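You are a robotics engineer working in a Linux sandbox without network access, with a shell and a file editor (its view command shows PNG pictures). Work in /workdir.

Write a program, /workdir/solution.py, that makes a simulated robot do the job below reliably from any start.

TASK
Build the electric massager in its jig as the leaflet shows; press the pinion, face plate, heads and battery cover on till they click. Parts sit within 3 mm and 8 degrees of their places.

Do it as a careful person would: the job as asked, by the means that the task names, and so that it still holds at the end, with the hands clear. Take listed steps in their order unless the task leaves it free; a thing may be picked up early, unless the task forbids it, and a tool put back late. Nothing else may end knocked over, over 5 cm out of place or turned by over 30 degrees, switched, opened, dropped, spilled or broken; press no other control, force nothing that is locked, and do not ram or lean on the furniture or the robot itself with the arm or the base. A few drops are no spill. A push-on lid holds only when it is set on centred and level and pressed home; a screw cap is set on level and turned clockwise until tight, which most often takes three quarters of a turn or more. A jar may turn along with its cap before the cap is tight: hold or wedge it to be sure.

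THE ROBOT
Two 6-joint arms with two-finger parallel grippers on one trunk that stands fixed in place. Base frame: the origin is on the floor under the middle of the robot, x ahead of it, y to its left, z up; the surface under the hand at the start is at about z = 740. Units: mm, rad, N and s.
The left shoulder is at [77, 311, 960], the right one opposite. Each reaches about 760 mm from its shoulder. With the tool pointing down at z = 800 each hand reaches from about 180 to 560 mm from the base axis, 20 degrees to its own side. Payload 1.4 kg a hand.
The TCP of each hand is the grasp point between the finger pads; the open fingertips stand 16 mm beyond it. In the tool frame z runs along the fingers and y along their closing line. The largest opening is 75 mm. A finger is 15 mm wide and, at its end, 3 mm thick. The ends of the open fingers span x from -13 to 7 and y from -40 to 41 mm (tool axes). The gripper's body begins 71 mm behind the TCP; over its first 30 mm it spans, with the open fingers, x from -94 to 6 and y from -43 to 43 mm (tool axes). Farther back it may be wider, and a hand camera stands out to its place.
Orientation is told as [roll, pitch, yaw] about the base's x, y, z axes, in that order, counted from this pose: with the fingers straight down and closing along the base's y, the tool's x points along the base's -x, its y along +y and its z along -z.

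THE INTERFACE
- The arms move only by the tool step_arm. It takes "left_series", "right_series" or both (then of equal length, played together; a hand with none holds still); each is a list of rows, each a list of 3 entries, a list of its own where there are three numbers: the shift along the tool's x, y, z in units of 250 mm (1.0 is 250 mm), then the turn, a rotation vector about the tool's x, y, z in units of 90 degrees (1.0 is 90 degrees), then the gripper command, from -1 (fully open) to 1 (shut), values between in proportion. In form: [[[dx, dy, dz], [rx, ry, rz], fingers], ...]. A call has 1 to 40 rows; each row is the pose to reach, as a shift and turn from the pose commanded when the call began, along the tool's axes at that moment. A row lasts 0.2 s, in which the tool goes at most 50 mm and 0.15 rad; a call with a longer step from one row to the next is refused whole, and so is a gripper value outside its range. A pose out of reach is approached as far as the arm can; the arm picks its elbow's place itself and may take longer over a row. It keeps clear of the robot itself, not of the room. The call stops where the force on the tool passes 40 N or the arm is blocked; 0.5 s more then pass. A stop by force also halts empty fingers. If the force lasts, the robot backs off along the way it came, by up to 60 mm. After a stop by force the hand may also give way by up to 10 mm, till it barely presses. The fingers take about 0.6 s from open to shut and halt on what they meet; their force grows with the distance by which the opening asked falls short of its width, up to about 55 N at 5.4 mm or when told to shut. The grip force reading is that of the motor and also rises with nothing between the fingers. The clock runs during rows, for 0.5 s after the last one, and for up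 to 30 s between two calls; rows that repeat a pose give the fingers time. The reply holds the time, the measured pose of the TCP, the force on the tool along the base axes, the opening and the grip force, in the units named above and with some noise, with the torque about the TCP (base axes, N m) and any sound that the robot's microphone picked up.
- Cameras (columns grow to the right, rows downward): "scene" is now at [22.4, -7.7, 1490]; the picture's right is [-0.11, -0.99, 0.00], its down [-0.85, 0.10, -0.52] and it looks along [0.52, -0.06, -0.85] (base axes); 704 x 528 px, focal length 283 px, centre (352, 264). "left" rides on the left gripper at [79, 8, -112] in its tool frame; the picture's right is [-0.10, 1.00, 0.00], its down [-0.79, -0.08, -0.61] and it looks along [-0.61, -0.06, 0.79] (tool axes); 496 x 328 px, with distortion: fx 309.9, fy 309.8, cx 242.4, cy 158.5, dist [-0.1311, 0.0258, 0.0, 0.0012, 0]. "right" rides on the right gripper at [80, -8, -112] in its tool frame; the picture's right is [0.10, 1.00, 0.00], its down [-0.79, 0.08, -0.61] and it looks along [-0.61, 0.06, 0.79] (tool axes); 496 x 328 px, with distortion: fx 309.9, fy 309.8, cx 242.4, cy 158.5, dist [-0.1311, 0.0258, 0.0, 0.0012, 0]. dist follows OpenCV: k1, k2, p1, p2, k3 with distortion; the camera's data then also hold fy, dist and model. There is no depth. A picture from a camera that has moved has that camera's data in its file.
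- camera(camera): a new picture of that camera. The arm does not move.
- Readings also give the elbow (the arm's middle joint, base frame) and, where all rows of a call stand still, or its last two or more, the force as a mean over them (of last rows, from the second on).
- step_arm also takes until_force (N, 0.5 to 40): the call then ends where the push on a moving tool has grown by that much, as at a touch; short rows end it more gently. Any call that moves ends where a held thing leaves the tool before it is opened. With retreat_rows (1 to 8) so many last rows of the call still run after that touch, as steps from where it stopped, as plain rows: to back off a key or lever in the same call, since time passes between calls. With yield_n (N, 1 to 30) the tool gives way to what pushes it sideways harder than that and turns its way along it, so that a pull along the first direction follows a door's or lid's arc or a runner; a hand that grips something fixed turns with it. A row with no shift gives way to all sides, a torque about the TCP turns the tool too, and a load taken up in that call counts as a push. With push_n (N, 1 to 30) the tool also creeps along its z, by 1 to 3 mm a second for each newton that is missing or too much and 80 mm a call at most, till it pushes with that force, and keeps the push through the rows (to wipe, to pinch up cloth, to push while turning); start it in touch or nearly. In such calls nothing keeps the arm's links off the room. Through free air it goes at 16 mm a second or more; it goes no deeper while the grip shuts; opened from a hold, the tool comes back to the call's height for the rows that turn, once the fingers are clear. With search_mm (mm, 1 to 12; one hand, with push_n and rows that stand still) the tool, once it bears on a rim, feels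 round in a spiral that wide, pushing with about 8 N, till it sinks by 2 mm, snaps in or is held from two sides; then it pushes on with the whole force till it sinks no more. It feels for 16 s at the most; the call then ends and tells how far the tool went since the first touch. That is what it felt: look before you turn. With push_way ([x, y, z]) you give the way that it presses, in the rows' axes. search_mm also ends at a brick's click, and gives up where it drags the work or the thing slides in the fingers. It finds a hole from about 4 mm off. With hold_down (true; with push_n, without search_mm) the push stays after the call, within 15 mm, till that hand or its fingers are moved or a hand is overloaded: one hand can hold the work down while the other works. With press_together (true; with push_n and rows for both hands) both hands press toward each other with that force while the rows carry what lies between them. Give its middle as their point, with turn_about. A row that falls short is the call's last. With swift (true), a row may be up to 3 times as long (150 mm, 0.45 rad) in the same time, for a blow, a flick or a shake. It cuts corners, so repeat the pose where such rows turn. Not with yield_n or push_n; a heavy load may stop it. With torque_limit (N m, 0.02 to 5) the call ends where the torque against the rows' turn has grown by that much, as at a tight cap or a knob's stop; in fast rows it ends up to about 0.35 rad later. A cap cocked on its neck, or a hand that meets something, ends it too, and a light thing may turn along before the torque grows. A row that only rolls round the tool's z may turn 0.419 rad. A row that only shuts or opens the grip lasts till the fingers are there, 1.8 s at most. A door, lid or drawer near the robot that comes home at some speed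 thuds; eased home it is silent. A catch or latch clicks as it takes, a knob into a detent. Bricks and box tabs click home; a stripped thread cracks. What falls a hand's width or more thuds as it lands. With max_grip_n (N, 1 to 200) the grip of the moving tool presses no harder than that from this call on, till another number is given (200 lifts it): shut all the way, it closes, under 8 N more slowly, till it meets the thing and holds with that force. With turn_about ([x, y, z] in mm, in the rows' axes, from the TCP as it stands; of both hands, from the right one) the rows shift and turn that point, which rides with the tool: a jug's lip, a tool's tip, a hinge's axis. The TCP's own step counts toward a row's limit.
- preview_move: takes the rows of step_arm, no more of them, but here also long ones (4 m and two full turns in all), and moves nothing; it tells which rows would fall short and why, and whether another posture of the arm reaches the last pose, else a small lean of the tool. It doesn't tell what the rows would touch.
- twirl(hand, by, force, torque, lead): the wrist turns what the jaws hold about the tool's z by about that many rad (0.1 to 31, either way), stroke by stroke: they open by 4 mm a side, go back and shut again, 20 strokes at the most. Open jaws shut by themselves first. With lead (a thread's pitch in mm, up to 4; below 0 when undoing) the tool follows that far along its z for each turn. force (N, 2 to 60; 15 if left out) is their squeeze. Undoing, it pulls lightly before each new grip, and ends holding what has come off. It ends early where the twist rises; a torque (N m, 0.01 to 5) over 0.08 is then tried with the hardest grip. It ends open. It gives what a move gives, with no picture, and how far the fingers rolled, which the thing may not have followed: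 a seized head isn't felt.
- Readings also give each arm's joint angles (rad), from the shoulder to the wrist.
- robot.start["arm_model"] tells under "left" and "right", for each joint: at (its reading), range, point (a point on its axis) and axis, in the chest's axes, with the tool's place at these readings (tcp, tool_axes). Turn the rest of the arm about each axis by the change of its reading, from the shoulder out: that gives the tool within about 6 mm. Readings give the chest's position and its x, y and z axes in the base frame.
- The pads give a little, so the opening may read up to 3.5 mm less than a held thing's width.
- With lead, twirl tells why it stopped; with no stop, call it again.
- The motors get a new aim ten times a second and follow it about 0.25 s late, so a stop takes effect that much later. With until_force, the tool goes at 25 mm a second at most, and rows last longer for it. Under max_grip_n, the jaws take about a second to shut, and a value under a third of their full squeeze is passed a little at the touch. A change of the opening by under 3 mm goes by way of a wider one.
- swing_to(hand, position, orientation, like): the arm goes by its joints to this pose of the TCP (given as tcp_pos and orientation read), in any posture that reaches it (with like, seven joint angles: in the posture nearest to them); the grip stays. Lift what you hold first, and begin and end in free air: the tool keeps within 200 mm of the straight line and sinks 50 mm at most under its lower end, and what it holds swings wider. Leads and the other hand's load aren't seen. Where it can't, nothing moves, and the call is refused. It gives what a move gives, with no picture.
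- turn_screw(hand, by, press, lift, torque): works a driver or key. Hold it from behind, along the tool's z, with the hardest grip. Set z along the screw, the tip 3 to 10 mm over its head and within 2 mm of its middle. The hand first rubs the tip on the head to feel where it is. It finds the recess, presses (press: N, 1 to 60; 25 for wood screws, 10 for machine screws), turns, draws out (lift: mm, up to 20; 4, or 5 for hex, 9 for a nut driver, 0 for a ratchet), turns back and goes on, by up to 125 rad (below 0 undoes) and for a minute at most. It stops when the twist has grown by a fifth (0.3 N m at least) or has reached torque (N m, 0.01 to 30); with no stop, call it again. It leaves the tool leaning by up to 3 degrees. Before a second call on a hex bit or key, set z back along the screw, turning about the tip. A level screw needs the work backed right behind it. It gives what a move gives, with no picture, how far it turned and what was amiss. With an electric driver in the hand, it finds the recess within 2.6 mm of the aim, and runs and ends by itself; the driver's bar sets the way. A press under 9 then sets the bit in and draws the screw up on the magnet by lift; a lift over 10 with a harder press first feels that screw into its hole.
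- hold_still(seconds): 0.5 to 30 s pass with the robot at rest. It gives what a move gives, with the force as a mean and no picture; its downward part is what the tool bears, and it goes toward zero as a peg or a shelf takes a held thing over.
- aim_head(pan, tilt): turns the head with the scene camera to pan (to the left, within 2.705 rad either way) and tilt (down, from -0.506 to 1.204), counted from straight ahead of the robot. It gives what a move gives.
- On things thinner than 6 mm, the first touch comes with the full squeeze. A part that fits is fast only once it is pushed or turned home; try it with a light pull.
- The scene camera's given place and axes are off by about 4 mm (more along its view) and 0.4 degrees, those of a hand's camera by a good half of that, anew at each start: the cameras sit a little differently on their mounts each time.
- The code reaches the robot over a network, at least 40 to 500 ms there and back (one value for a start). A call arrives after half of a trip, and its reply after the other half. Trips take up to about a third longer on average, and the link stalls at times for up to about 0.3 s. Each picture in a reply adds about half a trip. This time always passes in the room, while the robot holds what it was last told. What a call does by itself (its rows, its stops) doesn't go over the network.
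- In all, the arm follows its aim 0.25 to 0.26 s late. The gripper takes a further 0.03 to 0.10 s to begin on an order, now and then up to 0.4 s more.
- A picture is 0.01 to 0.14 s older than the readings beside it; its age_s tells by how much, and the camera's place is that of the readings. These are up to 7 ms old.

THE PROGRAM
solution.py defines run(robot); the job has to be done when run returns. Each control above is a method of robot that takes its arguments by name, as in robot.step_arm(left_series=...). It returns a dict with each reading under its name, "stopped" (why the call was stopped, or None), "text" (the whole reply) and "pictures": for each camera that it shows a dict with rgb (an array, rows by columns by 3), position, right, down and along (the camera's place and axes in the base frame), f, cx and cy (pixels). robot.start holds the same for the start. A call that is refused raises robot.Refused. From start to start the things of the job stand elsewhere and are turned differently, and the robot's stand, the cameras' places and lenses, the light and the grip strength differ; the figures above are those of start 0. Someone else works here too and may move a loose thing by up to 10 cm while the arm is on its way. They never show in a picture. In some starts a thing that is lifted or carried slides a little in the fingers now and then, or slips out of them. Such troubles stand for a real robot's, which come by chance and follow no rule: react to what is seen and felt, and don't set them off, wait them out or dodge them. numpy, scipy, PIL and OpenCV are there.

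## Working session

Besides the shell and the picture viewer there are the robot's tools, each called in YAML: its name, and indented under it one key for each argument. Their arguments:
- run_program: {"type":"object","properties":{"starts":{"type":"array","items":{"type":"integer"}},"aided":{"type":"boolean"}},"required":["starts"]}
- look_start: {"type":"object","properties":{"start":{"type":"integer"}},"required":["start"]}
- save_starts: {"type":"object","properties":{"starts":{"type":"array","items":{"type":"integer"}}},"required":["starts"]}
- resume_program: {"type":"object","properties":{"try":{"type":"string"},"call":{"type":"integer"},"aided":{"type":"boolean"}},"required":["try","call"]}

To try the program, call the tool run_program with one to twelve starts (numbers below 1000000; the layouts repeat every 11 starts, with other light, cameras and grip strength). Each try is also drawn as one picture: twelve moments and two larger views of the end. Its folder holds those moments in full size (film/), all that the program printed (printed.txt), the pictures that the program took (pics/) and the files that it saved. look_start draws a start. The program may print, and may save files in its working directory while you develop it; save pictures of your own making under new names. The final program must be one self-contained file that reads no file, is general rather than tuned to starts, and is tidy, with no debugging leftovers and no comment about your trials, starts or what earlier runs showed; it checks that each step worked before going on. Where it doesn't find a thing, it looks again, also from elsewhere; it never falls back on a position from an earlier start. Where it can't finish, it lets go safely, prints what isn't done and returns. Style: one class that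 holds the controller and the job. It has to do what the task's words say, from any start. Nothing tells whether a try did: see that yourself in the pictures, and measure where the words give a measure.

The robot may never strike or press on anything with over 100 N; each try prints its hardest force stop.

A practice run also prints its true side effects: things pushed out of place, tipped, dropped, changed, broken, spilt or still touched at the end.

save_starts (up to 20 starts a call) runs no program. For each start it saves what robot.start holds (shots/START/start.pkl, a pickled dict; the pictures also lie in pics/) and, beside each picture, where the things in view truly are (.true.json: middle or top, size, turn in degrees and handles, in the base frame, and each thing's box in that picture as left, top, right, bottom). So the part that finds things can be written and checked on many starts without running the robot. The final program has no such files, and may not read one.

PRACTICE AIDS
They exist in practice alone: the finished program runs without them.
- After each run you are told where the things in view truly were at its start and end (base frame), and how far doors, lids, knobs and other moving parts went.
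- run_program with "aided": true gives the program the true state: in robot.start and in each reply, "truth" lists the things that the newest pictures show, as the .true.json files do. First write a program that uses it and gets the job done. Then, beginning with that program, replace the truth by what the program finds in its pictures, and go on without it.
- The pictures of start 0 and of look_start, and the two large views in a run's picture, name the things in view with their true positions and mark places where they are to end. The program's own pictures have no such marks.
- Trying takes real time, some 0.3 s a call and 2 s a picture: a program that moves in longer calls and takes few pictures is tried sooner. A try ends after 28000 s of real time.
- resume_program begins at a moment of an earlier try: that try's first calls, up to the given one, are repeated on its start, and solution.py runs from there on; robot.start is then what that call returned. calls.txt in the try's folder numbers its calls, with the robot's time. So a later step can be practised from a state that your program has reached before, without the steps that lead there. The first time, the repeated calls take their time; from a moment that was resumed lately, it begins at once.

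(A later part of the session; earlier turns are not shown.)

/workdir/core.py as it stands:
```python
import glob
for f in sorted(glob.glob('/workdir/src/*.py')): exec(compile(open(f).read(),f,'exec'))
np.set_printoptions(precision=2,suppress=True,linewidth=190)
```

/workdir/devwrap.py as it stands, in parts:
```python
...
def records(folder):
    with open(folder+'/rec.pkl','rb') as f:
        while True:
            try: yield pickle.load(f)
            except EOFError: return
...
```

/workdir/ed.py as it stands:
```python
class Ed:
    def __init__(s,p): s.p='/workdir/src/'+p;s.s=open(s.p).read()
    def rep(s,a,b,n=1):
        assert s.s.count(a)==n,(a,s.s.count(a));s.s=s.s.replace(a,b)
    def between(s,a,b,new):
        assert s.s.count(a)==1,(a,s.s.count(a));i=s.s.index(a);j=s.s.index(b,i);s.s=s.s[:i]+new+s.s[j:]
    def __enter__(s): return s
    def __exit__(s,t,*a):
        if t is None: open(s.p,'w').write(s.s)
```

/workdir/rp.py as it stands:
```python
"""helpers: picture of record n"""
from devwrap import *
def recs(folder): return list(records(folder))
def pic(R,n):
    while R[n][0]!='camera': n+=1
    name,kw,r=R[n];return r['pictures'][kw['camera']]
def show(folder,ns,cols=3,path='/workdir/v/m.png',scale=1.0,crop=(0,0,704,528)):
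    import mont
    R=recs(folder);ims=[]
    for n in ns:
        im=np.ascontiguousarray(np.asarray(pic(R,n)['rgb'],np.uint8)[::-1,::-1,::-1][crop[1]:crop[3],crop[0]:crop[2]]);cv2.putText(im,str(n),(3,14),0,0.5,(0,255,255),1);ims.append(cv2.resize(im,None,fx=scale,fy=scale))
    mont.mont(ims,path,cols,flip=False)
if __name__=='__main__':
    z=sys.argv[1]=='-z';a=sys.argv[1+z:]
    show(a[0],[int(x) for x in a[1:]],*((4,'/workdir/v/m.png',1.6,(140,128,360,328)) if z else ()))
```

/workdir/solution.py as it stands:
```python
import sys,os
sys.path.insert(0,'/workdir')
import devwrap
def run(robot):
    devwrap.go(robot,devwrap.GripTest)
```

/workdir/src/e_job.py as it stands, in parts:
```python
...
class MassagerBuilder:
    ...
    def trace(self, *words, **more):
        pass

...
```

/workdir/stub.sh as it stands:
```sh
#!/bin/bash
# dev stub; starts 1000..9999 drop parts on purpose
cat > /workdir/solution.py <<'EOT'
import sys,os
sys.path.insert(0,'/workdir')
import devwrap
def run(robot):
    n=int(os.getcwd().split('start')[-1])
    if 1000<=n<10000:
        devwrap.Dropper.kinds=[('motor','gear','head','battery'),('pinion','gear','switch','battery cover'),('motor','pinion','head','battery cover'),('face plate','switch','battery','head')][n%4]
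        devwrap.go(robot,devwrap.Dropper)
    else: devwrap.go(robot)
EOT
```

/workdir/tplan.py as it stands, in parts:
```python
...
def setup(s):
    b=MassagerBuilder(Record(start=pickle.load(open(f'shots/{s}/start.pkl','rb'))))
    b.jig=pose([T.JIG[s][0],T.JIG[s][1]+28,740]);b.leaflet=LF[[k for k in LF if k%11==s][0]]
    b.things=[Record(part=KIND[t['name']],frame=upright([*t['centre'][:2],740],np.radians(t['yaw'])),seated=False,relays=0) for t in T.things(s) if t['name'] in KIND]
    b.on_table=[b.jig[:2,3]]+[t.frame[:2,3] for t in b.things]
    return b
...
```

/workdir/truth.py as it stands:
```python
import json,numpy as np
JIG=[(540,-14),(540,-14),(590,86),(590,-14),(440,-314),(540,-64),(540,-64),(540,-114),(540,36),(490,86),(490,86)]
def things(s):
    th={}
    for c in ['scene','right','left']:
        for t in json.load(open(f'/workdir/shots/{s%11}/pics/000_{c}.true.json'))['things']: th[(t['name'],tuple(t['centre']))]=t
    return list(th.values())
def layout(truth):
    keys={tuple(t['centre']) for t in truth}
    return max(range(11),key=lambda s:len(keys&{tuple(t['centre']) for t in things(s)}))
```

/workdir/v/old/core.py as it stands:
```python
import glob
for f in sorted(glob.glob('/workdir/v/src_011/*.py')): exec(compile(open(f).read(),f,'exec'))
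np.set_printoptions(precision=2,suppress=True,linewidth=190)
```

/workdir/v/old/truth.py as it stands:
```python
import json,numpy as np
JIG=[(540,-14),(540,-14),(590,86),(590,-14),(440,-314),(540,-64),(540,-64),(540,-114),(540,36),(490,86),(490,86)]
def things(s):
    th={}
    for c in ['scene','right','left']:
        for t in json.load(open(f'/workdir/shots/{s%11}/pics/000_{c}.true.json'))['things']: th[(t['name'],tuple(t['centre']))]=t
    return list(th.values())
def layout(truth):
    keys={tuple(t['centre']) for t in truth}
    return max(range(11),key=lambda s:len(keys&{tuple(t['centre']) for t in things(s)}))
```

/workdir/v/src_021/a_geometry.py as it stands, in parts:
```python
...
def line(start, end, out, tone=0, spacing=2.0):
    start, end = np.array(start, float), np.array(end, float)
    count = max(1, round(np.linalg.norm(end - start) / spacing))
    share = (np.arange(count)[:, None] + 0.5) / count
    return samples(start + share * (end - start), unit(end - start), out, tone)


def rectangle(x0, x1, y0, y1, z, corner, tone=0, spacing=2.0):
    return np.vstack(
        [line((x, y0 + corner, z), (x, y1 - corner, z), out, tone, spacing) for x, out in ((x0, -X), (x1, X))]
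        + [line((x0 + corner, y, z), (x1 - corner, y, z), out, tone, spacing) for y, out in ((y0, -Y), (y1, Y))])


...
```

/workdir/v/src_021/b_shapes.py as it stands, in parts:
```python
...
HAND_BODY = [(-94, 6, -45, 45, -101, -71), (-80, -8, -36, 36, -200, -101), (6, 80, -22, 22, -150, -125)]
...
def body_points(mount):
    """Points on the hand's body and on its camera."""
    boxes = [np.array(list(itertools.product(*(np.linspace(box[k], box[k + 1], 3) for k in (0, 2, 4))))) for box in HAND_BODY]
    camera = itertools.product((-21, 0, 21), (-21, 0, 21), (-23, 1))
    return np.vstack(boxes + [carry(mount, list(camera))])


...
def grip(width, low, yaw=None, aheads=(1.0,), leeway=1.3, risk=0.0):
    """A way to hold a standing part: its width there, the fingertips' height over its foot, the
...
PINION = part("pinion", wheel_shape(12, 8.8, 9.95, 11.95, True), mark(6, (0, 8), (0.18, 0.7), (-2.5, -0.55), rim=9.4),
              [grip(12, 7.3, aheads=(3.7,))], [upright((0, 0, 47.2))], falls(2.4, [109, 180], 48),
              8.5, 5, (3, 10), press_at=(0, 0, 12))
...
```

run_program:
  starts: [54,1001,1002,1004,49,5]
  aided: true

```text
start 54: the program ran to its end; ended at 639 s after 269 calls; force stops 0; side effects: none; picture: runs/022_start54/film.png
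truly, at the start (base frame, mm): small motor middle [303.0, 247.0, 760.0], turned 115.0 degrees; nylon gear middle [584.0, 251.0, 753.0], turned -109.0 degrees; nylon gear middle [675.0, 473.0, 753.0], turned 14.0 degrees; nylon gear middle [334.0, 313.0, 753.0], turned -177.0 degrees; nylon gear middle [523.0, 301.0, 753.0], turned -131.0 degrees; battery pack middle [583.0, 141.0, 749.0], turned 178.0 degrees; switch module middle [404.0, 394.0, 749.0], turned -150.0 degrees; brass pinion middle [579.0, 350.0, 746.0], turned -142.0 degrees; face plate middle [497.0, -78.0, 749.0], turned -175.0 degrees; massage head middle [375.0, 188.0, 752.0], turned -137.0 degrees; massage head middle [396.0, -48.0, 752.0], turned -164.0 degrees; massage head middle [428.0, 205.0, 752.0], turned 114.0 degrees; massage head middle [404.0, -241.0, 752.0], turned -167.0 degrees; battery cover middle [474.0, -220.0, 751.0], turned 13.0 degrees; massager housing middle [490.0, 86.0, 775.0], turned -90.0 degrees
truly, at the end (base frame, mm): small motor middle [303.0, 247.0, 760.0], turned 115.0 degrees; nylon gear middle [584.0, 251.0, 753.0], turned -109.0 degrees; nylon gear middle [675.0, 473.0, 753.0], turned 14.0 degrees; nylon gear middle [334.0, 313.0, 753.0], turned -177.0 degrees; nylon gear middle [523.0, 301.0, 753.0], turned -131.0 degrees; battery pack middle [583.0, 141.0, 749.0], turned 178.0 degrees; switch module middle [404.0, 394.0, 749.0], turned -150.0 degrees; brass pinion middle [447.0, 258.0, 746.0], turned 161.0 degrees; face plate middle [497.0, -78.0, 749.0], turned -175.0 degrees; massage head middle [375.0, 188.0, 752.0], turned -137.0 degrees; massage head middle [396.0, -48.0, 752.0], turned -164.0 degrees; massage head middle [428.0, 205.0, 752.0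], turned 114.0 degrees; massage head middle [404.0, -241.0, 752.0], turned -167.0 degrees; battery cover middle [474.0, -220.0, 751.0], turned 13.0 degrees; massager housing middle [490.0, 86.0, 775.0], turned -90.0 degrees
calls 269 real 685 cpu 77

start 1001: the program ran to its end; ended at 536 s after 260 calls; force stops 0; side effects: none; picture: runs/022_start1001/film.png
truly, at the start (base frame, mm): small motor middle [628.0, 167.0, 760.0], turned -177.0 degrees; nylon gear middle [495.0, 313.0, 753.0], turned 103.0 degrees; nylon gear middle [556.0, 179.0, 753.0], turned 162.0 degrees; nylon gear middle [383.0, 51.0, 753.0], turned 90.0 degrees; nylon gear middle [503.0, 389.0, 753.0], turned -75.0 degrees; battery pack middle [462.0, 242.0, 749.0], turned 163.0 degrees; switch module middle [430.0, 409.0, 749.0], turned 44.0 degrees; brass pinion middle [632.0, 309.0, 746.0], turned -24.0 degrees; face plate middle [581.0, -172.0, 749.0], turned -36.0 degrees; massage head middle [546.0, -290.0, 752.0], turned 109.0 degrees; massage head middle [330.0, -326.0, 752.0], turned 51.0 degrees; massage head middle [354.0, -263.0, 752.0], turned 100.0 degrees; massage head middle [602.0, -304.0, 752.0], turned -68.0 degrees; battery cover middle [413.0, -169.0, 751.0], turned -2.0 degrees; massager housing middle [540.0, -14.0, 775.0], turned -90.0 degrees
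truly, at the end (base frame, mm): small motor middle [628.0, 167.0, 760.0], turned -177.0 degrees; nylon gear middle [495.0, 313.0, 753.0], turned 103.0 degrees; nylon gear middle [550.0, 181.0, 753.0], turned 162.0 degrees; nylon gear middle [383.0, 51.0, 753.0], turned 90.0 degrees; nylon gear middle [503.0, 389.0, 753.0], turned -75.0 degrees; battery pack middle [462.0, 242.0, 749.0], turned 163.0 degrees; switch module middle [430.0, 409.0, 749.0], turned 44.0 degrees; brass pinion middle [561.0, 280.0, 746.0], turned 2.0 degrees; face plate middle [581.0, -172.0, 749.0], turned -36.0 degrees; massage head middle [546.0, -290.0, 752.0], turned 109.0 degrees; massage head middle [330.0, -326.0, 752.0], turned 51.0 degrees; massage head middle [354.0, -263.0, 752.0], turned 100.0 degrees; massage head middle [602.0, -304.0, 752.0], turned -68.0 degrees; battery cover middle [413.0, -169.0, 751.0], turned -2.0 degrees
calls 260 real 609 cpu 66

start 1002: the program ran to its end; ended at 737 s after 285 calls; force stops 0; side effects: none; picture: runs/022_start1002/film.png
truly, at the start (base frame, mm): small motor middle [406.0, -184.0, 760.0], turned 175.0 degrees; nylon gear middle [456.0, -37.0, 753.0], turned -66.0 degrees; nylon gear middle [701.0, 357.0, 753.0], turned -75.0 degrees; nylon gear middle [560.0, -174.0, 753.0], turned -28.0 degrees; nylon gear middle [554.0, 330.0, 753.0], turned -123.0 degrees; battery pack middle [619.0, 259.0, 749.0], turned 28.0 degrees; switch module middle [455.0, 57.0, 749.0], turned 99.0 degrees; brass pinion middle [648.0, -20.0, 746.0], turned -29.0 degrees; face plate middle [687.0, -244.0, 749.0], turned 80.0 degrees; massage head middle [435.0, -111.0, 752.0], turned -164.0 degrees; massage head middle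 [398.0, 38.0, 752.0], turned 78.0 degrees; massage head middle [499.0, -127.0, 752.0], turned -148.0 degrees; massage head middle [469.0, -239.0, 752.0], turned -167.0 degrees; battery cover middle [503.0, -360.0, 751.0], turned -51.0 degrees; massager housing middle [540.0, -14.0, 775.0], turned -90.0 degrees
truly, at the end (base frame, mm): small motor middle [406.0, -184.0, 760.0], turned 175.0 degrees; nylon gear middle [456.0, -37.0, 753.0], turned -66.0 degrees; nylon gear middle [701.0, 357.0, 753.0], turned -75.0 degrees; nylon gear middle [560.0, -174.0, 753.0], turned -28.0 degrees; nylon gear middle [554.0, 330.0, 753.0], turned -123.0 degrees; battery pack middle [619.0, 259.0, 749.0], turned 28.0 degrees; switch module middle [455.0, 57.0, 749.0], turned 99.0 degrees; brass pinion middle [377.0, -33.0, 746.0], turned 101.0 degrees; face plate middle [687.0, -244.0, 749.0], turned 80.0 degrees; massage head middle [435.0, -111.0, 752.0], turned -164.0 degrees; massage head middle [398.0, 38.0, 752.0], turned 78.0 degrees; massage head middle [499.0, -127.0, 752.0], turned -148.0 degrees; massage head middle [469.0, -239.0, 752.0], turned -167.0 degrees; battery cover middle [503.0, -360.0, 751.0], turned -51.0 degrees
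calls 285 real 810 cpu 98

start 1004: the program ran to its end; ended at 606 s after 295 calls; force stops 0; side effects: none; picture: runs/022_start1004/film.png
truly, at the start (base frame, mm): small motor middle [393.0, 194.0, 760.0], turned -154.0 degrees; nylon gear middle [637.0, 159.0, 753.0], turned -103.0 degrees; nylon gear middle [626.0, 246.0, 753.0], turned 131.0 degrees; nylon gear middle [476.0, 73.0, 753.0], turned 165.0 degrees; nylon gear middle [469.0, 14.0, 753.0], turned 57.0 degrees; battery pack middle [449.0, 195.0, 749.0], turned 27.0 degrees; switch module middle [703.0, 248.0, 749.0], turned -164.0 degrees; brass pinion middle [653.0, 412.0, 746.0], turned 161.0 degrees; face plate middle [770.0, -197.0, 749.0], turned 94.0 degrees; massage head middle [475.0, -51.0, 752.0], turned 20.0 degrees; massage head middle [395.0, -30.0, 752.0], turned 123.0 degrees; massage head middle [553.0, -319.0, 752.0], turned -111.0 degrees; massage head middle [499.0, -106.0, 752.0], turned 72.0 degrees; battery cover middle [473.0, -313.0, 751.0], turned -63.0 degrees
truly, at the end (base frame, mm): small motor middle [393.0, 194.0, 760.0], turned -154.0 degrees; nylon gear middle [637.0, 159.0, 753.0], turned -103.0 degrees; nylon gear middle [626.0, 246.0, 753.0], turned 131.0 degrees; nylon gear middle [476.0, 73.0, 753.0], turned 165.0 degrees; nylon gear middle [469.0, 14.0, 753.0], turned 57.0 degrees; battery pack middle [453.0, 193.0, 749.0], turned 26.0 degrees; switch module middle [703.0, 248.0, 749.0], turned -164.0 degrees; brass pinion middle [514.0, 277.0, 747.0], turned 32.0 degrees; face plate middle [770.0, -197.0, 749.0], turned 94.0 degrees; massage head middle [475.0, -51.0, 752.0], turned 20.0 degrees; massage head middle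 [395.0, -30.0, 752.0], turned 123.0 degrees; massage head middle [553.0, -319.0, 752.0], turned -111.0 degrees; massage head middle [499.0, -106.0, 752.0], turned 72.0 degrees; battery cover middle [473.0, -313.0, 751.0], turned -63.0 degrees
calls 295 real 697 cpu 75

start 49: the program ran to its end; ended at 542 s after 271 calls; force stops 0; side effects: none; picture: runs/022_start49/film.png
truly, at the start (base frame, mm): small motor middle [339.0, 237.0, 760.0], turned 174.0 degrees; nylon gear middle [582.0, 188.0, 753.0], turned -72.0 degrees; nylon gear middle [403.0, 51.0, 753.0], turned 41.0 degrees; nylon gear middle [562.0, 115.0, 753.0], turned 101.0 degrees; nylon gear middle [635.0, 249.0, 753.0], turned -180.0 degrees; battery pack middle [410.0, 197.0, 749.0], turned -165.0 degrees; brass pinion middle [529.0, 293.0, 746.0], turned -64.0 degrees; face plate middle [381.0, -118.0, 749.0], turned 149.0 degrees; massage head middle [428.0, -398.0, 752.0], turned 9.0 degrees; massage head middle [580.0, -362.0, 752.0], turned -9.0 degrees; massage head middle [463.0, -295.0, 752.0], turned 98.0 degrees; massage head middle [462.0, 60.0, 752.0], turned -50.0 degrees; battery cover middle [394.0, -273.0, 751.0], turned -102.0 degrees; massager housing middle [540.0, -64.0, 775.0], turned -90.0 degrees
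truly, at the end (base frame, mm): small motor middle [339.0, 237.0, 760.0], turned 174.0 degrees; nylon gear middle [582.0, 188.0, 753.0], turned -72.0 degrees; nylon gear middle [403.0, 51.0, 753.0], turned 41.0 degrees; nylon gear middle [562.0, 115.0, 753.0], turned 101.0 degrees; nylon gear middle [635.0, 249.0, 753.0], turned -180.0 degrees; battery pack middle [410.0, 197.0, 749.0], turned -165.0 degrees; switch module middle [597.0, 441.0, 749.0], turned 149.0 degrees; brass pinion middle [514.0, 352.0, 746.0], turned 2.0 degrees; face plate middle [381.0, -118.0, 749.0], turned 149.0 degrees; massage head middle [428.0, -398.0, 752.0], turned 9.0 degrees; massage head middle [580.0, -362.0, 752.0], turned -9.0 degrees; massage head middle [463.0, -295.0, 752.0], turned 98.0 degrees; massage head middle [462.0, 60.0, 752.0], turned -50.0 degrees; battery cover middle [394.0, -273.0, 751.0], turned -102.0 degrees
calls 271 real 622 cpu 47

start 5: the program ran to its end; ended at 599 s after 279 calls; force stops 0; side effects: none; picture: runs/022_start5/film.png
truly, at the start (base frame, mm): small motor middle [339.0, 237.0, 760.0], turned 174.0 degrees; nylon gear middle [582.0, 188.0, 753.0], turned -72.0 degrees; nylon gear middle [403.0, 51.0, 753.0], turned 41.0 degrees; nylon gear middle [562.0, 114.0, 753.0], turned 101.0 degrees; nylon gear middle [635.0, 249.0, 753.0], turned -180.0 degrees; battery pack middle [410.0, 196.0, 749.0], turned -165.0 degrees; switch module middle [563.0, 391.0, 749.0], turned 147.0 degrees; brass pinion middle [529.0, 293.0, 746.0], turned -64.0 degrees; face plate middle [381.0, -118.0, 749.0], turned 149.0 degrees; massage head middle [428.0, -398.0, 752.0], turned 8.0 degrees; massage head middle [580.0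, -362.0, 752.0], turned -9.0 degrees; massage head middle [463.0, -295.0, 752.0], turned 98.0 degrees; massage head middle [462.0, 60.0, 752.0], turned -50.0 degrees; battery cover middle [394.0, -273.0, 751.0], turned -102.0 degrees; massager housing middle [540.0, -64.0, 775.0], turned -90.0 degrees
truly, at the end (base frame, mm): small motor middle [339.0, 237.0, 760.0], turned 174.0 degrees; nylon gear middle [582.0, 188.0, 753.0], turned -72.0 degrees; nylon gear middle [403.0, 51.0, 753.0], turned 41.0 degrees; nylon gear middle [562.0, 114.0, 753.0], turned 101.0 degrees; nylon gear middle [635.0, 249.0, 753.0], turned -180.0 degrees; battery pack middle [410.0, 196.0, 749.0], turned -165.0 degrees; switch module middle [563.0, 391.0, 749.0], turned 147.0 degrees; brass pinion middle [500.0, 346.0, 746.0], turned -102.0 degrees; face plate middle [381.0, -118.0, 749.0], turned 149.0 degrees; massage head middle [428.0, -398.0, 752.0], turned 8.0 degrees; massage head middle [580.0, -362.0, 752.0], turned -9.0 degrees; massage head middle [463.0, -295.0, 752.0], turned 98.0 degrees; massage head middle [462.0, 60.0, 752.0], turned -50.0 degrees; battery cover middle [394.0, -273.0, 751.0], turned -102.0 degrees
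calls 279 real 686 cpu 85
```

```bash
cd /workdir && ./stub.sh && cat > an23.py <<'EOF'
import glob,sys,numpy as np,cv2
im=np.full((620,900,3),255,np.uint8)
def P(a,z): return int(500+a*50),int(600-z*50)
for a in range(-9,8): cv2.line(im,P(a,0),P(a,12),(230,230,230));cv2.putText(im,str(a),P(a,-0.3),0,0.4,(0,0,0))
for z in range(13): cv2.line(im,P(-10,z),P(8,z),(230,230,230));cv2.putText(im,str(z),P(-9.9,z),0,0.4,(0,0,0))
cv2.rectangle(im,P(-6,4.8),P(6,12),(0,0,0));cv2.rectangle(im,P(-9,0),P(9,4.8),(0,0,0))
for d in sorted(glob.glob(sys.argv[1])):
    L=open(d+'/trace.txt').read().split('\n');out=[]
    for i,l in enumerate(L):
        if ' GRIP ' in l:
            lean,a,s,z,dz,gap=map(float,l.split()[3:]);slip='slipped' in ' '.join(L[i:i+6])
            col=(0,0,255) if gap<3 else (255,0,0) if gap>12 else (0,160,255) if slip else (0,160,0)
            cv2.circle(im,P(a,z),4,col,-1);cv2.putText(im,f'{gap:.1f}' if gap>3 else f'L{lean:.0f}',np.add(P(a,z),(5,3)),0,0.35,col)
            if gap<3 or gap>12 or slip: out.append(f'n{l.split()[0]} L{lean:.0f} a{a} s{s} z{z} dz{dz} g{gap}')
    print(d,len([l for l in L if ' GRIP ' in l]),out)
cv2.imwrite('v/m.png',im)
EOF
python3 an23.py 'runs/022_*'
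```

```text
runs/022_start1001 16 ['n71 L30 a1.2 s-0.72 z4.9 dz-1.4 g0.0', 'n81 L25 a-2.4 s0.25 z2.6 dz-2.2 g15.2', 'n89 L25 a-4.6 s-0.3 z5.4 dz-2.2 g15.2', 'n99 L25 a-4.2 s1.6 z3.4 dz-2.4 g15.2', 'n107 L25 a1.1 s0.33 z2.8 dz-1.8 g0.0', 'n130 L25 a-5.0 s0.78 z4.5 dz-2.0 g15.4', 'n138 L25 a1.0 s-0.41 z4.5 dz-1.4 g0.0', 'n177 L25 a-6.6 s-1.1 z3.1 dz-1.8 g15.4', 'n185 L25 a0.89 s-1.3 z7.0 dz-1.7 g0.0', 'n195 L25 a-1.6 s-0.11 z5.6 dz-2.1 g0.0', 'n246 L25 a-0.14 s-0.91 z2.8 dz-1.9 g0.0', 'n256 L25 a-1.9 s-0.09 z2.9 dz-2.0 g15.0']
runs/022_start1002 15 ['n77 L40 a-2.0 s0.7 z3.1 dz-0.73 g0.0', 'n143 L25 a-5.4 s-0.17 z4.5 dz-1.2 g15.2', 'n166 L25 a-4.2 s-0.86 z5.1 dz-0.72 g15.2', 'n209 L25 a-4.6 s-0.75 z4.0 dz-0.69 g15.2', 'n219 L25 a-4.2 s0.02 z4.9 dz-0.65 g15.2', 'n227 L30 a1.8 s-0.89 z6.4 dz-0.85 g0.0', 'n237 L25 a-1.1 s0.51 z4.2 dz-1.0 g0.0', 'n261 L30 a0.57 s0.13 z5.6 dz-0.15 g0.0', 'n276 L25 a-0.96 s-0.93 z5.7 dz-0.99 g0.0']
runs/022_start1004 16 ['n48 L35 a-2.8 s1.8 z2.9 dz1.5 g15.2', 'n58 L35 a-2.3 s-0.03 z2.6 dz1.0 g15.0', 'n66 L35 a0.19 s-1.1 z4.5 dz1.2 g0.0', 'n76 L35 a1.3 s-0.54 z2.0 dz0.58 g0.0', 'n86 L35 a1.3 s0.32 z2.2 dz0.96 g0.0', 'n109 L35 a-1.6 s0.29 z3.5 dz1.3 g14.6', 'n117 L35 a1.3 s-0.47 z4.9 dz0.65 g0.0', 'n127 L35 a2.1 s0.01 z6.4 dz0.26 g0.0', 'n135 L35 a0.54 s-1.1 z7.4 dz0.64 g0.0', 'n169 L35 a-0.22 s0.28 z3.3 dz1.0 g14.7', 'n199 L35 a1.9 s1.5 z1.8 dz1.0 g13.3']
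runs/022_start49 21 ['n63 L35 a-0.4 s0.19 z3.5 dz-1.4 g0.0', 'n73 L35 a-2.3 s0.4 z4.9 dz-2.1 g13.5', 'n81 L35 a0.78 s0.42 z4.8 dz-1.0 g0.0', 'n91 L35 a-0.68 s0.05 z4.4 dz-1.1 g0.0', 'n128 L35 a-3.0 s-0.55 z3.2 dz-1.2 g15.3', 'n158 L35 a-3.6 s1.4 z3.0 dz-1.2 g15.3', 'n204 L35 a-3.1 s-0.95 z4.2 dz-0.37 g15.6', 'n215 L35 a-3.6 s-0.35 z3.5 dz-1.2 g15.3', 'n267 L35 a2.6 s-0.27 z6.2 dz-1.2 g0.0']
runs/022_start5 18 ['n103 L35 a-2.4 s-0.1 z3.9 dz-1.3 g15.1', 'n113 L35 a-1.9 s2.0 z4.8 dz-2.5 g0.0', 'n123 L35 a-1.1 s-0.57 z3.9 dz-2.2 g14.8', 'n144 L35 a-2.5 s0.16 z4.1 dz-1.9 g0.0', 'n163 L35 a0.66 s-0.81 z8.1 dz-1.2 g0.0', 'n171 L35 a-0.88 s0.04 z4.6 dz-1.9 g0.0', 'n181 L35 a-4.3 s0.9 z5.0 dz-1.9 g14.9', 'n191 L35 a-1.6 s0.2 z4.9 dz-1.8 g14.9', 'n199 L35 a-3.9 s0.93 z6.5 dz-1.9 g15.1', 'n207 L35 a1.1 s-1.1 z5.5 dz-1.4 g0.0', 'n215 L35 a0.51 s-1.3 z5.1 dz-1.1 g0.0', 'n249 L35 a-1.2 s-1.9 z4.2 dz-0.78 g15.1', 'n270 L35 a-2.0 s-1.1 z6.1 dz-2.2 g0.0']
runs/022_start54 19 ['n80 L25 a-1.7 s1.9 z5.3 dz-0.56 g0.0', 'n95 L25 a-2.0 s0.42 z3.5 dz-0.51 g13.2', 'n110 L25 a-4.2 s1.8 z6.7 dz-0.52 g14.8', 'n118 L25 a1.1 s0.01 z6.5 dz-0.53 g0.0', 'n128 L25 a-1.3 s0.32 z4.4 dz-0.54 g0.0', 'n136 L25 a-5.2 s1.4 z3.5 dz-0.17 g15.4', 'n144 L25 a-1.8 s0.17 z5.5 dz-0.75 g0.0', 'n154 L25 a-0.46 s0.14 z8.0 dz0.26 g0.0', 'n162 L25 a0.78 s-1.0 z3.0 dz-0.84 g0.0', 'n172 L25 a1.5 s0.7 z6.8 dz-0.51 g0.0', 'n180 L25 a-7.4 s1.9 z2.8 dz-0.41 g15.4', 'n188 L25 a-1.2 s-0.62 z4.0 dz-0.39 g13.6', 'n208 L25 a-7.3 s-1.8 z5.1 dz0.04 g15.2', 'n216 L25 a-1.8 s-0.36 z5.0 dz0.13 g0.0', 'n234 L25 a-0.86 s-0.3 z4.0 dz-0.4 g13.6', 'n255 L25 a-0.27 s1.8 z4.3 dz-0.0 g0.0', 'n265 L25 a-0.01 s0.55 z4.4 dz-0.69 g0.0']
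```

View /workdir/v/m.png

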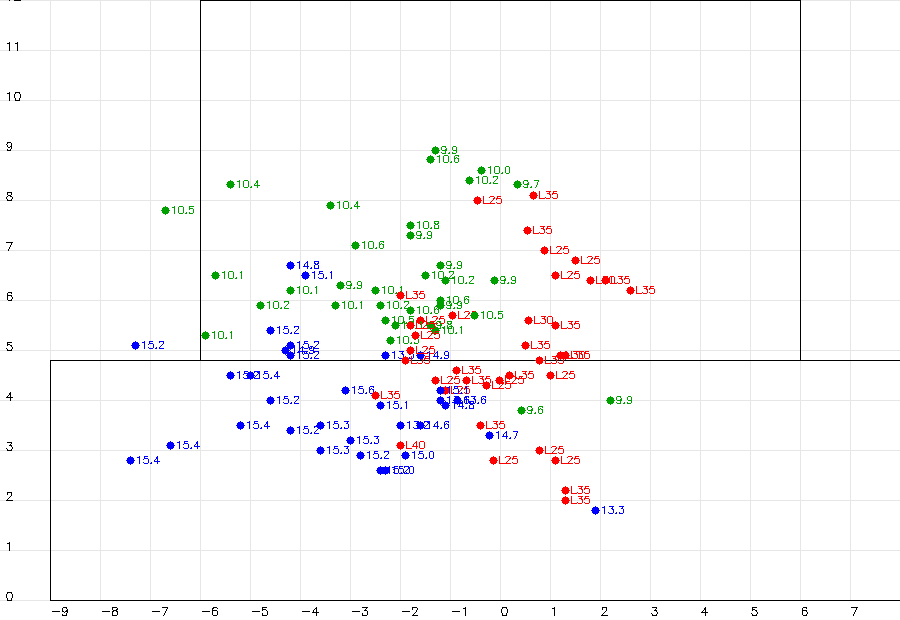

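```bash
cd /workdir && python3 - <<'EOF'
from ed import Ed
with Ed('b_shapes.py') as e:
    e.rep("[grip(12, 7.3, aheads=(3.7,))]","[grip(12, 7.5)]")
EOF
OMP_NUM_THREADS=1 timeout 500 python3 tplan.py 0 1 2 3 4 5 6 7 8 9 10 | grep -o "== [0-9]*\|[^;]*inion[^;]*" | paste - - ; grep -h "PLAN pinion False\|FALLEN\|SETBACK" runs/022_*/trace.txt | grep -v "gripped well" | cut -c1-140 | head -70
```

```text
== 0	 inion l w12 L30 y-0 r10/5 s646 m2.9
== 1	 inion r w12 L44 y70 r3/5 s497 m2.2
== 2	 inion l w12 L40 y-30 r7/5 s626 m2.3
== 3	 inion l w12 L35 y-30 r10/5 s650 m2.8
== 4	 inion r w12 L25 y-10 r10/5 s637 m3.0
== 5	 inion l w12 L35 y-40 r10/5 s640 m2.8
== 6	 inion l w12 L40 y-0 r10/5 s630 m2.6
== 7	 inion l w12 L40 y-40 r4/5 s608 m2.6
== 8	 inion l w12 L25 y-70 r10/5 s545 m3.0
== 9	 inion l w12 L25 y20 r10/5 s660 m3.0
== 10	 inion l w12 L25 y40 r10/5 s567 m3.0
143 t292 SETBACK there is no room to grip the pinion 
200 t407 SETBACK the pinion isn't where it was 
209 t425 SETBACK the pinion isn't where it was 
218 t443 SETBACK the pinion isn't where it was 
223 t453 FALLEN pinion [574.5 281.8 751.0] [-0.28 -0.90 -0.32] 
223 t453 PLAN pinion False left 20 [33.0 37.6] False [3.7 5.1] 2.0 [574.6 281.8] [573.2 278.4] [109.0 38.4] 
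 82 t212 SETBACK the pinion isn't where it was 
 87 t223 FALLEN pinion [641.0 -58.2 750.8] [0.57 0.76 -0.32] 
 87 t223 PLAN pinion False right 20 [39.0 39.0] False [6.0 7.2] 2.0 [640.9 -58.3] [410.0 -20.0] [109.0 109.0] 
105 t266 PLAN pinion False left 20 [25.1 36.0] False [4.0 5.9] 1.9 [411.1 -20.4] [411.3 -19.9] [109.1 48.0] 
110 t290 SETBACK the pinion isn't where it was 
117 t312 FALLEN pinion [405.2 -21.5 751.6] [0.62 0.71 -0.32] 
117 t312 PLAN pinion False left 19 [25.0 36.0] False [4.4 5.7] 1.9 [406.0 -21.9] [406.1 -21.4] [109.0 48.0] 
130 t348 SETBACK the pinion isn't where it was 
198 t539 SETBACK the pinion isn't where it was 
266 t692 SETBACK the pinion isn't where it was 
281 t723 SETBACK the pinion isn't where it was 
200 t389 SETBACK the pinion slipped out 
221 t446 FALLEN pinion [478.2 508.5 750.9] [0.63 -0.71 -0.32] 
221 t446 PLAN pinion False left 20 [19.0 19.0] False [7.0 8.0] 2.0 [478.1 508.5] [510.0 280.0] [109.0 109.0] 
236 t483 PLAN pinion False left 20 [35.4 33.6] False [5.3 5.2] 2.1 [510.0 280.2] [508.5 279.4] [107.4 38.4] 
249 t512 SETBACK the hand doesn't get to the pinion 
252 t517 PLAN pinion False left 20 [35.8 33.6] False [3.0 5.2] 2.1 [511.8 281.8] [510.8 278.2] [107.8 38.4] 
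264 t536 SETBACK the hand doesn't get to the pinion 
267 t541 PLAN pinion False left 20 [36.2 33.6] False [3.6 5.0] 2.1 [512.1 281.1] [511.1 280.5] [108.2 38.4] 
270 t552 SETBACK the pinion doesn't lie as it was thought to 
273 t558 PLAN pinion False left 20 [35.7 35.0] False [4.2 7.3] 2.8 [510.3 281.7] [508.2 280.9] [179.3 109.0] 
276 t569 SETBACK the pinion doesn't lie as it was thought to 
279 t575 PLAN pinion False left 20 [36.2 33.6] False [3.5 5.2] 2.1 [512.1 282.2] [510.6 278.7] [108.2 38.4] 
291 t594 SETBACK the hand doesn't get to the pinion 
 96 t213 SETBACK the pinion isn't where it was 
151 t361 SETBACK the pinion isn't where it was 
275 t570 SETBACK there is no room to grip the pinion 
 85 t245 SETBACK the pinion isn't where it was 
 98 t273 SETBACK the pinion slipped out 
221 t531 SETBACK the pinion isn't where it was 
226 t545 SETBACK the pinion isn't where it was 
```

```bash
cd /workdir && awk '$1>=221' runs/022_start1004/trace.txt | cut -c1-150 | grep -v SWING; python3 rp.py -z runs/022_start1004 238 240 244 248 254 258 269 275 281 285 289
```

```text
221 t446 odd [471.5 505.2] 0.59 0.51 108.9 
221 t446 FALLEN pinion [478.2 508.5 750.9] [0.63 -0.71 -0.32] 
221 t446 PLAN pinion False left 20 [19.0 19.0] False [7.0 8.0] 2.0 [478.1 508.5] [510.0 280.0] [109.0 109.0] 
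223 t458 sight pinion 0.61 0.42 99 [2.3 -3.6 -0.02 -0.14 -0.62 5.0] 
225 t463 sight pinion 0.54 0.22 102 [0.86 0.34 -0.43 8.1 -12.3 -4.4] 
225 t463 grasp miss [2.5 0.83 0.10 0.11 -0.28 0.25] 
227 t466 sight pinion 0.58 0.22 108 [-0.20 0.16 -0.12 9.7 -10.9 -4.2] 
227 t466 grasp miss [-0.33 -0.55 -0.25 0.06 0.27 -0.73] 
228 t468 gripped 15.4 52.9 
232 t478 set down [510.5 279.3 748.8] 738.0 [0.10 0.60 3.2] 
236 t483 sight pinion 0.55 0.42 99 [-0.51 1.0 -0.31 0.75 7.6 3.0] 
236 t483 PLAN pinion False left 20 [35.4 33.6] False [5.3 5.2] 2.1 [510.0 280.2] [508.5 279.4] [107.4 38.4] 
239 t495 sight pinion 0.69 0.42 99 [1.8 1.6 -0.19 7.9 20.7 6.3] 
241 t500 sight pinion 0.49 0.22 100 [0.19 -0.28 -0.41 -7.3 -20.0 -8.0] 
241 t500 grasp miss [1.1 -1.3 -11.6 -0.67 -0.56 -0.49] 
243 t503 sight pinion 0.55 0.22 100 [0.07 -0.12 -0.25 -0.31 -0.56 0.05] 
243 t503 grasp miss [0.64 -0.96 -11.8 -0.57 -0.32 0.54] 
245 t506 sight pinion 0.51 0.22 100 [0.13 0.14 -0.12 -0.01 -0.40 0.55] 
245 t506 grasp miss [-1.0 0.59 -11.6 -0.11 0.07 0.93] 
247 t509 sight pinion 0.51 0.22 100 [-0.42 0.11 -0.32 -0.04 -0.08 -0.16] 
247 t509 grasp miss [-1.2 0.30 -12.0 -0.34 -0.31 0.35] 
249 t512 sight pinion 0.54 0.22 100 [0.06 0.17 -0.31 -0.38 -0.34 -0.03] 
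249 t512 grasp miss [0.27 -0.30 -12.1 -0.40 -0.32 0.45] 
249 t512 SETBACK the hand doesn't get to the pinion 
252 t517 PLAN pinion False left 20 [35.8 33.6] False [3.0 5.2] 2.1 [511.8 281.8] [510.8 278.2] [107.8 38.4] 
254 t520 sight pinion 0.70 0.42 99 [0.11 -0.02 1.3 3.1 7.4 2.3] 
256 t524 sight pinion 0.49 0.22 100 [-0.21 -0.33 -0.62 -4.6 -13.1 -3.4] 
256 t524 grasp miss [1.3 -1.4 -12.1 -0.76 -1.2 1.4] 
258 t527 sight pinion 0.53 0.22 100 [0.14 -0.04 -0.08 -7.0 -20.7 -8.0] 
258 t527 grasp miss [0.03 -0.66 -12.6 -0.42 -0.15 -0.52] 
260 t530 sight pinion 0.53 0.22 100 [0.04 0.28 -0.25 -0.11 -0.02 -0.21] 
260 t530 grasp miss [-0.22 -0.44 -12.9 -0.42 -0.24 0.22] 
262 t533 sight pinion 0.51 0.22 100 [-0.24 -0.14 -0.75 -1.9 -6.4 -1.4] 
262 t533 grasp miss [1.5 -1.2 -13.2 -0.52 -0.63 0.92] 
264 t536 sight pinion 0.55 0.22 100 [0.49 -0.43 -0.36 -6.7 -20.7 -7.4] 
264 t536 grasp miss [1.1 -0.92 -13.3 -0.49 -0.74 0.20] 
264 t536 SETBACK the hand doesn't get to the pinion 
267 t541 PLAN pinion False left 20 [36.2 33.6] False [3.6 5.0] 2.1 [512.1 281.1] [511.1 280.5] [108.2 38.4] 
270 t552 sight pinion 0.56 0.42 91 [-1.8 0.58 3.9 39.4 93.2 138.6] 
270 t552 SETBACK the pinion doesn't lie as it was thought to 
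273 t558 PLAN pinion False left 20 [35.7 35.0] False [4.2 7.3] 2.8 [510.3 281.7] [508.2 280.9] [179.3 109.0] 
276 t569 sight pinion 0.70 0.42 99 [1.7 0.43 -1.8 -65.4 -49.2 -93.2] 
276 t569 SETBACK the pinion doesn't lie as it was thought to 
279 t575 PLAN pinion False left 20 [36.2 33.6] False [3.5 5.2] 2.1 [512.1 282.2] [510.6 278.7] [108.2 38.4] 
281 t578 sight pinion 0.73 0.42 99 [-0.30 -0.39 0.08 0.10 -0.52 -0.18] 
283 t582 sight pinion 0.52 0.22 100 [-0.07 -0.49 -0.52 -2.5 -6.4 -2.3] 
283 t582 grasp miss [0.73 -1.5 -13.4 -0.55 -0.46 0.36] 
285 t585 sight pinion 0.52 0.22 100 [0.05 0.30 -0.54 -7.0 -20.2 -7.7] 
285 t585 grasp miss [-1.2 -0.94 -14.2 -0.67 -0.21 -0.33] 
287 t588 sight pinion 0.49 0.22 100 [-0.02 -0.12 -0.66 0.38 -0.19 0.23] 
287 t588 grasp miss [1.5 -2.2 -14.6 -0.98 -0.88 0.61] 
289 t591 sight pinion 0.51 0.22 100 [0.35 -0.04 -0.22 -0.24 0.09 -0.21] 
289 t591 grasp miss [0.99 -1.8 -14.7 -0.89 -0.68 0.17] 
291 t594 sight pinion 0.53 0.22 100 [-0.08 0.08 -0.17 0.36 -0.26 -0.33] 
291 t594 grasp miss [0.07 -1.6 -15.0 -0.99 -0.59 0.24] 
291 t594 SETBACK the hand doesn't get to the pinion 
```

View /workdir/v/m.png

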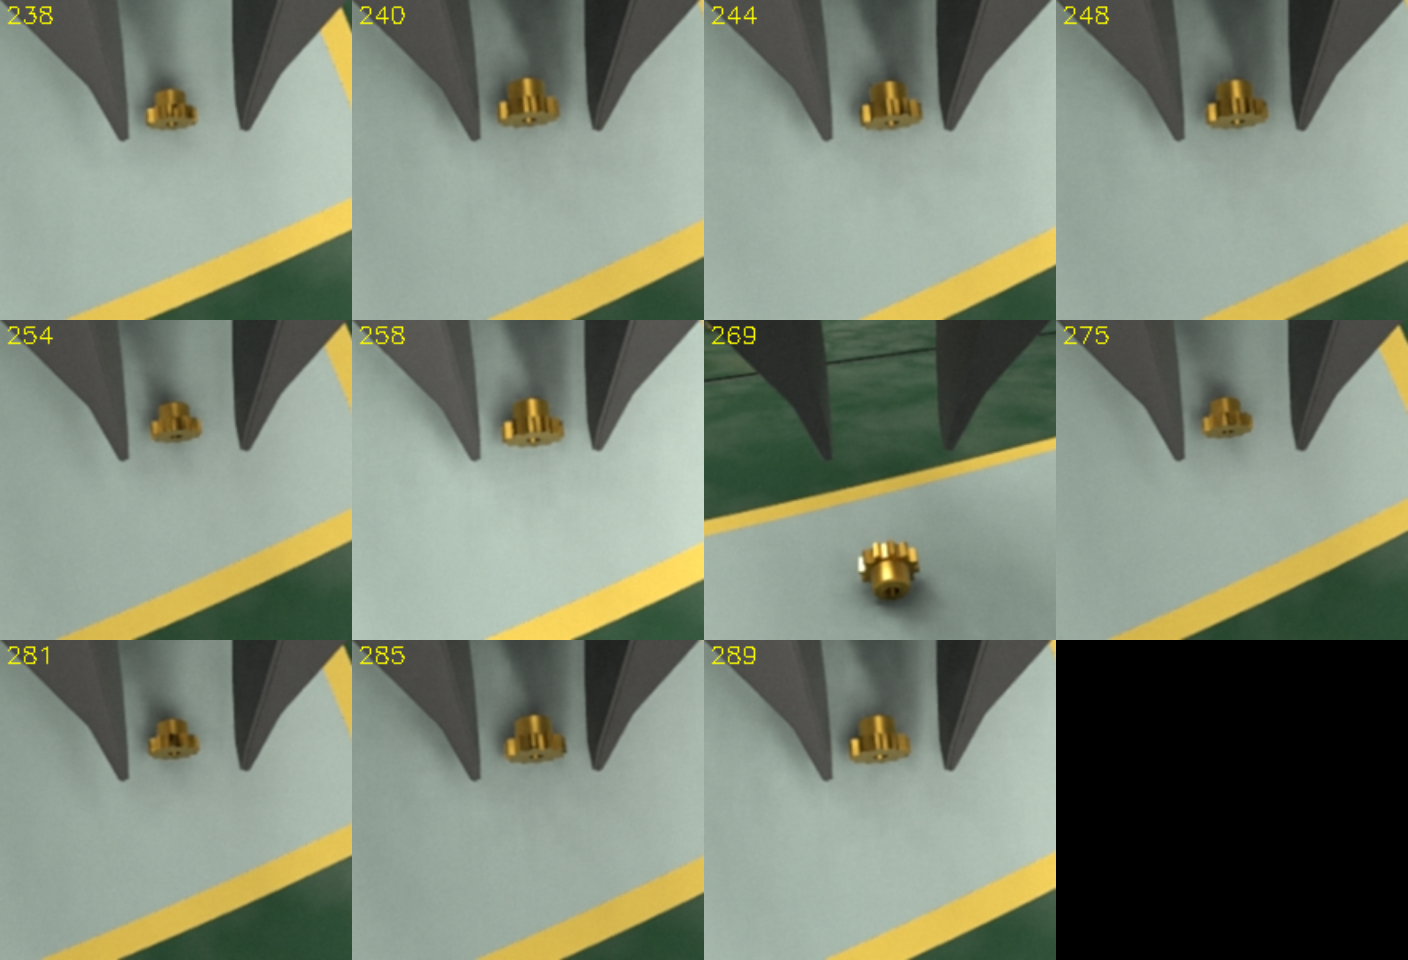

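```bash
cd /workdir && python3 - <<'EOF'
from devwrap import *
R=list(records('runs/022_start1004'))
for n in (237,240,242,248):
    name,kw,r=R[n]
    print(n,name,{k:np.round(v,3).tolist() for k,v in r.items() if k.startswith('left') and not isinstance(v,str)})
    print('   ',[l for l in r['text'].split('\n') if not re.match(r'(left|right)_[a-z_ ]+:|time_s|chest|head pan',l)])
    print('   last row',np.round(kw['left_series'][-1][0],4)*250)
m=R[0][2]['arm_model']['left'];print(m['range'])
EOF
```

```text
237 step_arm {'left_tcp_pos': [503.1, 280.5, 870.4], 'left_orientation': [0.154, 0.503, -1.59], 'left_contact_force': [1.8, -0.1, 0.1], 'left_moment': [-0.06, 0.05, 0.03], 'left_finger_gap': 32.3, 'left_grasp_force': 0.0, 'left_joint angles': [0.318, 0.747, 0.0, 1.412, 0.974, 2.094, -1.314], 'left_elbow': [249.9, 238.0, 1154.0], "left joints allow a turn about the tool's z of": [0.698, -3.491]}
    ["left joints allow a turn about the tool's z of: [0.698, -3.491]"]
   last row [ 34.6   14.47 -52.98]
240 step_arm {'left_tcp_pos': [505.1, 277.2, 763.1], 'left_orientation': [0.078, 0.573, -1.78], 'left_contact_force': [-3.5, 2.2, 7.7], 'left_moment': [-0.68, 0.39, -0.14], 'left_finger_gap': 32.3, 'left_grasp_force': 0.7, 'left_joint angles': [0.34, 0.953, 0.0, 1.546, 0.634, 2.149, -1.466], 'left_elbow': [281.9, 221.0, 1112.9], "left joints allow a turn about the tool's z of": [0.524, -3.665]}
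    ["left joints allow a turn about the tool's z of: [0.524, -3.665]"]
   last row [-24.77   1.9   37.05]
242 step_arm {'left_tcp_pos': [506.0, 277.0, 763.3], 'left_orientation': [0.085, 0.572, -1.793], 'left_contact_force': [-2.8, 0.6, 8.2], 'left_moment': [-0.71, 0.5, -0.05], 'left_finger_gap': 32.3, 'left_grasp_force': 0.3, 'left_joint angles': [0.342, 0.944, 0.0, 1.564, 0.611, 2.149, -1.482], 'left_elbow': [280.0, 222.1, 1115.1], "left joints allow a turn about the tool's z of": [0.524, -3.665]}
    ["left joints allow a turn about the tool's z of: [0.524, -3.665]"]
   last row [-0.28  0.12  0.15]
248 step_arm {'left_tcp_pos': [506.2, 276.2, 762.7], 'left_orientation': [0.085, 0.569, -1.78], 'left_contact_force': [-3.7, 1.9, 6.7], 'left_moment': [-0.54, 0.37, -0.13], 'left_finger_gap': 32.3, 'left_grasp_force': 0.4, 'left_joint angles': [0.342, 0.953, 0.0, 1.548, 0.625, 2.145, -1.468], 'left_elbow': [280.9, 220.9, 1112.9], "left joints allow a turn about the tool's z of": [0.524, -3.665]}
    ["left joints allow a turn about the tool's z of: [0.524, -3.665]"]
   last row [-0.12 -0.47  0.23]
[[-2.58309, 3.01942], [-1.53589, 2.05949], [0.0, 0.0], [0.03491, 3.05433], [-1.53589, 1.53589], [0.03491, 3.10669], [-2.05949, 2.05949]]
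```

```bash
cd /workdir && python3 - <<'EOF'
from ed import Ed
with Ed('b_shapes.py') as e:
    e.rep('''    boxes = [np.array(list(itertools.product(*(np.linspace(box[k], box[k + 1], 3) for k in (0, 2, 4))))) for box in HAND_BODY]
''','''    boxes = [list(itertools.product(*(np.linspace(box[k], box[k + 1], count) for k, count in zip((0, 2, 4), counts))))
             for box, counts in zip(HAND_BODY, [(7, 9, 2), (3, 3, 3), (3, 3, 3)])]
''')
EOF
sed -i 's/seated=False,relays=0)/seated=False,relays=0,doubts=0)/' tplan.py; OMP_NUM_THREADS=1 timeout 500 python3 tplan.py 1 6 | cut -c1-900; rm -rf v/src_023; cp -r src v/src_023
```

```text
== 1 |; motor r w24 L30 y40 r15/2 s511 m2.3; inion r w12 L44 y70 r3/5 s497 m2.2; gear l w12 L30 y-0 r15/5 s521 m2.9; gear r w12 L30 y30 r15/5 s463 m2.9; gear l w12 L25 y10 r15/5 s569 m3.0; gear l w12 L40 y-10 r11/5 s503 m2.4; plate r w16 L40 y30 r11/4 s252 m2.5; head l w26 L35 y10 r5/5 s317 m2.8; head l w26 L35 y-70 r5/5 s249 m2.6; head r w26 L35 y-10 r5/5 s532 m2.7; head r w26 L35 y50 r5/4 s424 m2.8; witch r w16 L25 y-0 r9/2 s357 m2.4; ttery>[410 -20] l w42 L30 y28 r13/14 s0 m2.8; ttery r w42 L35 y90 r13/7 s264 m2.8; cover r w56 L35 y90 r15/9 s177 m2.8 8.8
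== 6 ttery>[ 490 -280] r w18 L35 y30 r2/14 s0 m2.8; |; motor l w24 L35 y-40 r15/2 s613 m2.2; inion l w12 L40 y-0 r10/5 s630 m2.6; gear r w12 L30 y20 r15/5 s333 m2.9; gear l w12 L40 y-50 r12/5 s411 m2.6; gear l w12 L30 y-0 r15/5 s580 m2.9; gear l w12 L44 y-30 r15/5 s479 m2.1; plate r w16 L25 y40 r11/5 s224 m3.0; head r w26 L30 y30 r5/5 s173 m2.9; head r w26 L30 y-0 r5/2 s328 m2.4; head r w26 L30 y-10 r5/4 s529 m2.9; head r w26 L35 y40 r3/4 s439 m2.7; witch>[390   0] l w16 L25 y-61 r9/10 s0 m2.4; witch r w16 L25 y-0 r9/2 s356 m2.4; ttery r w42 L30 y90 r13/6 s264 m2.9; cover r w56 L30 y90 r15/9 s166 m2.9 9.4
```

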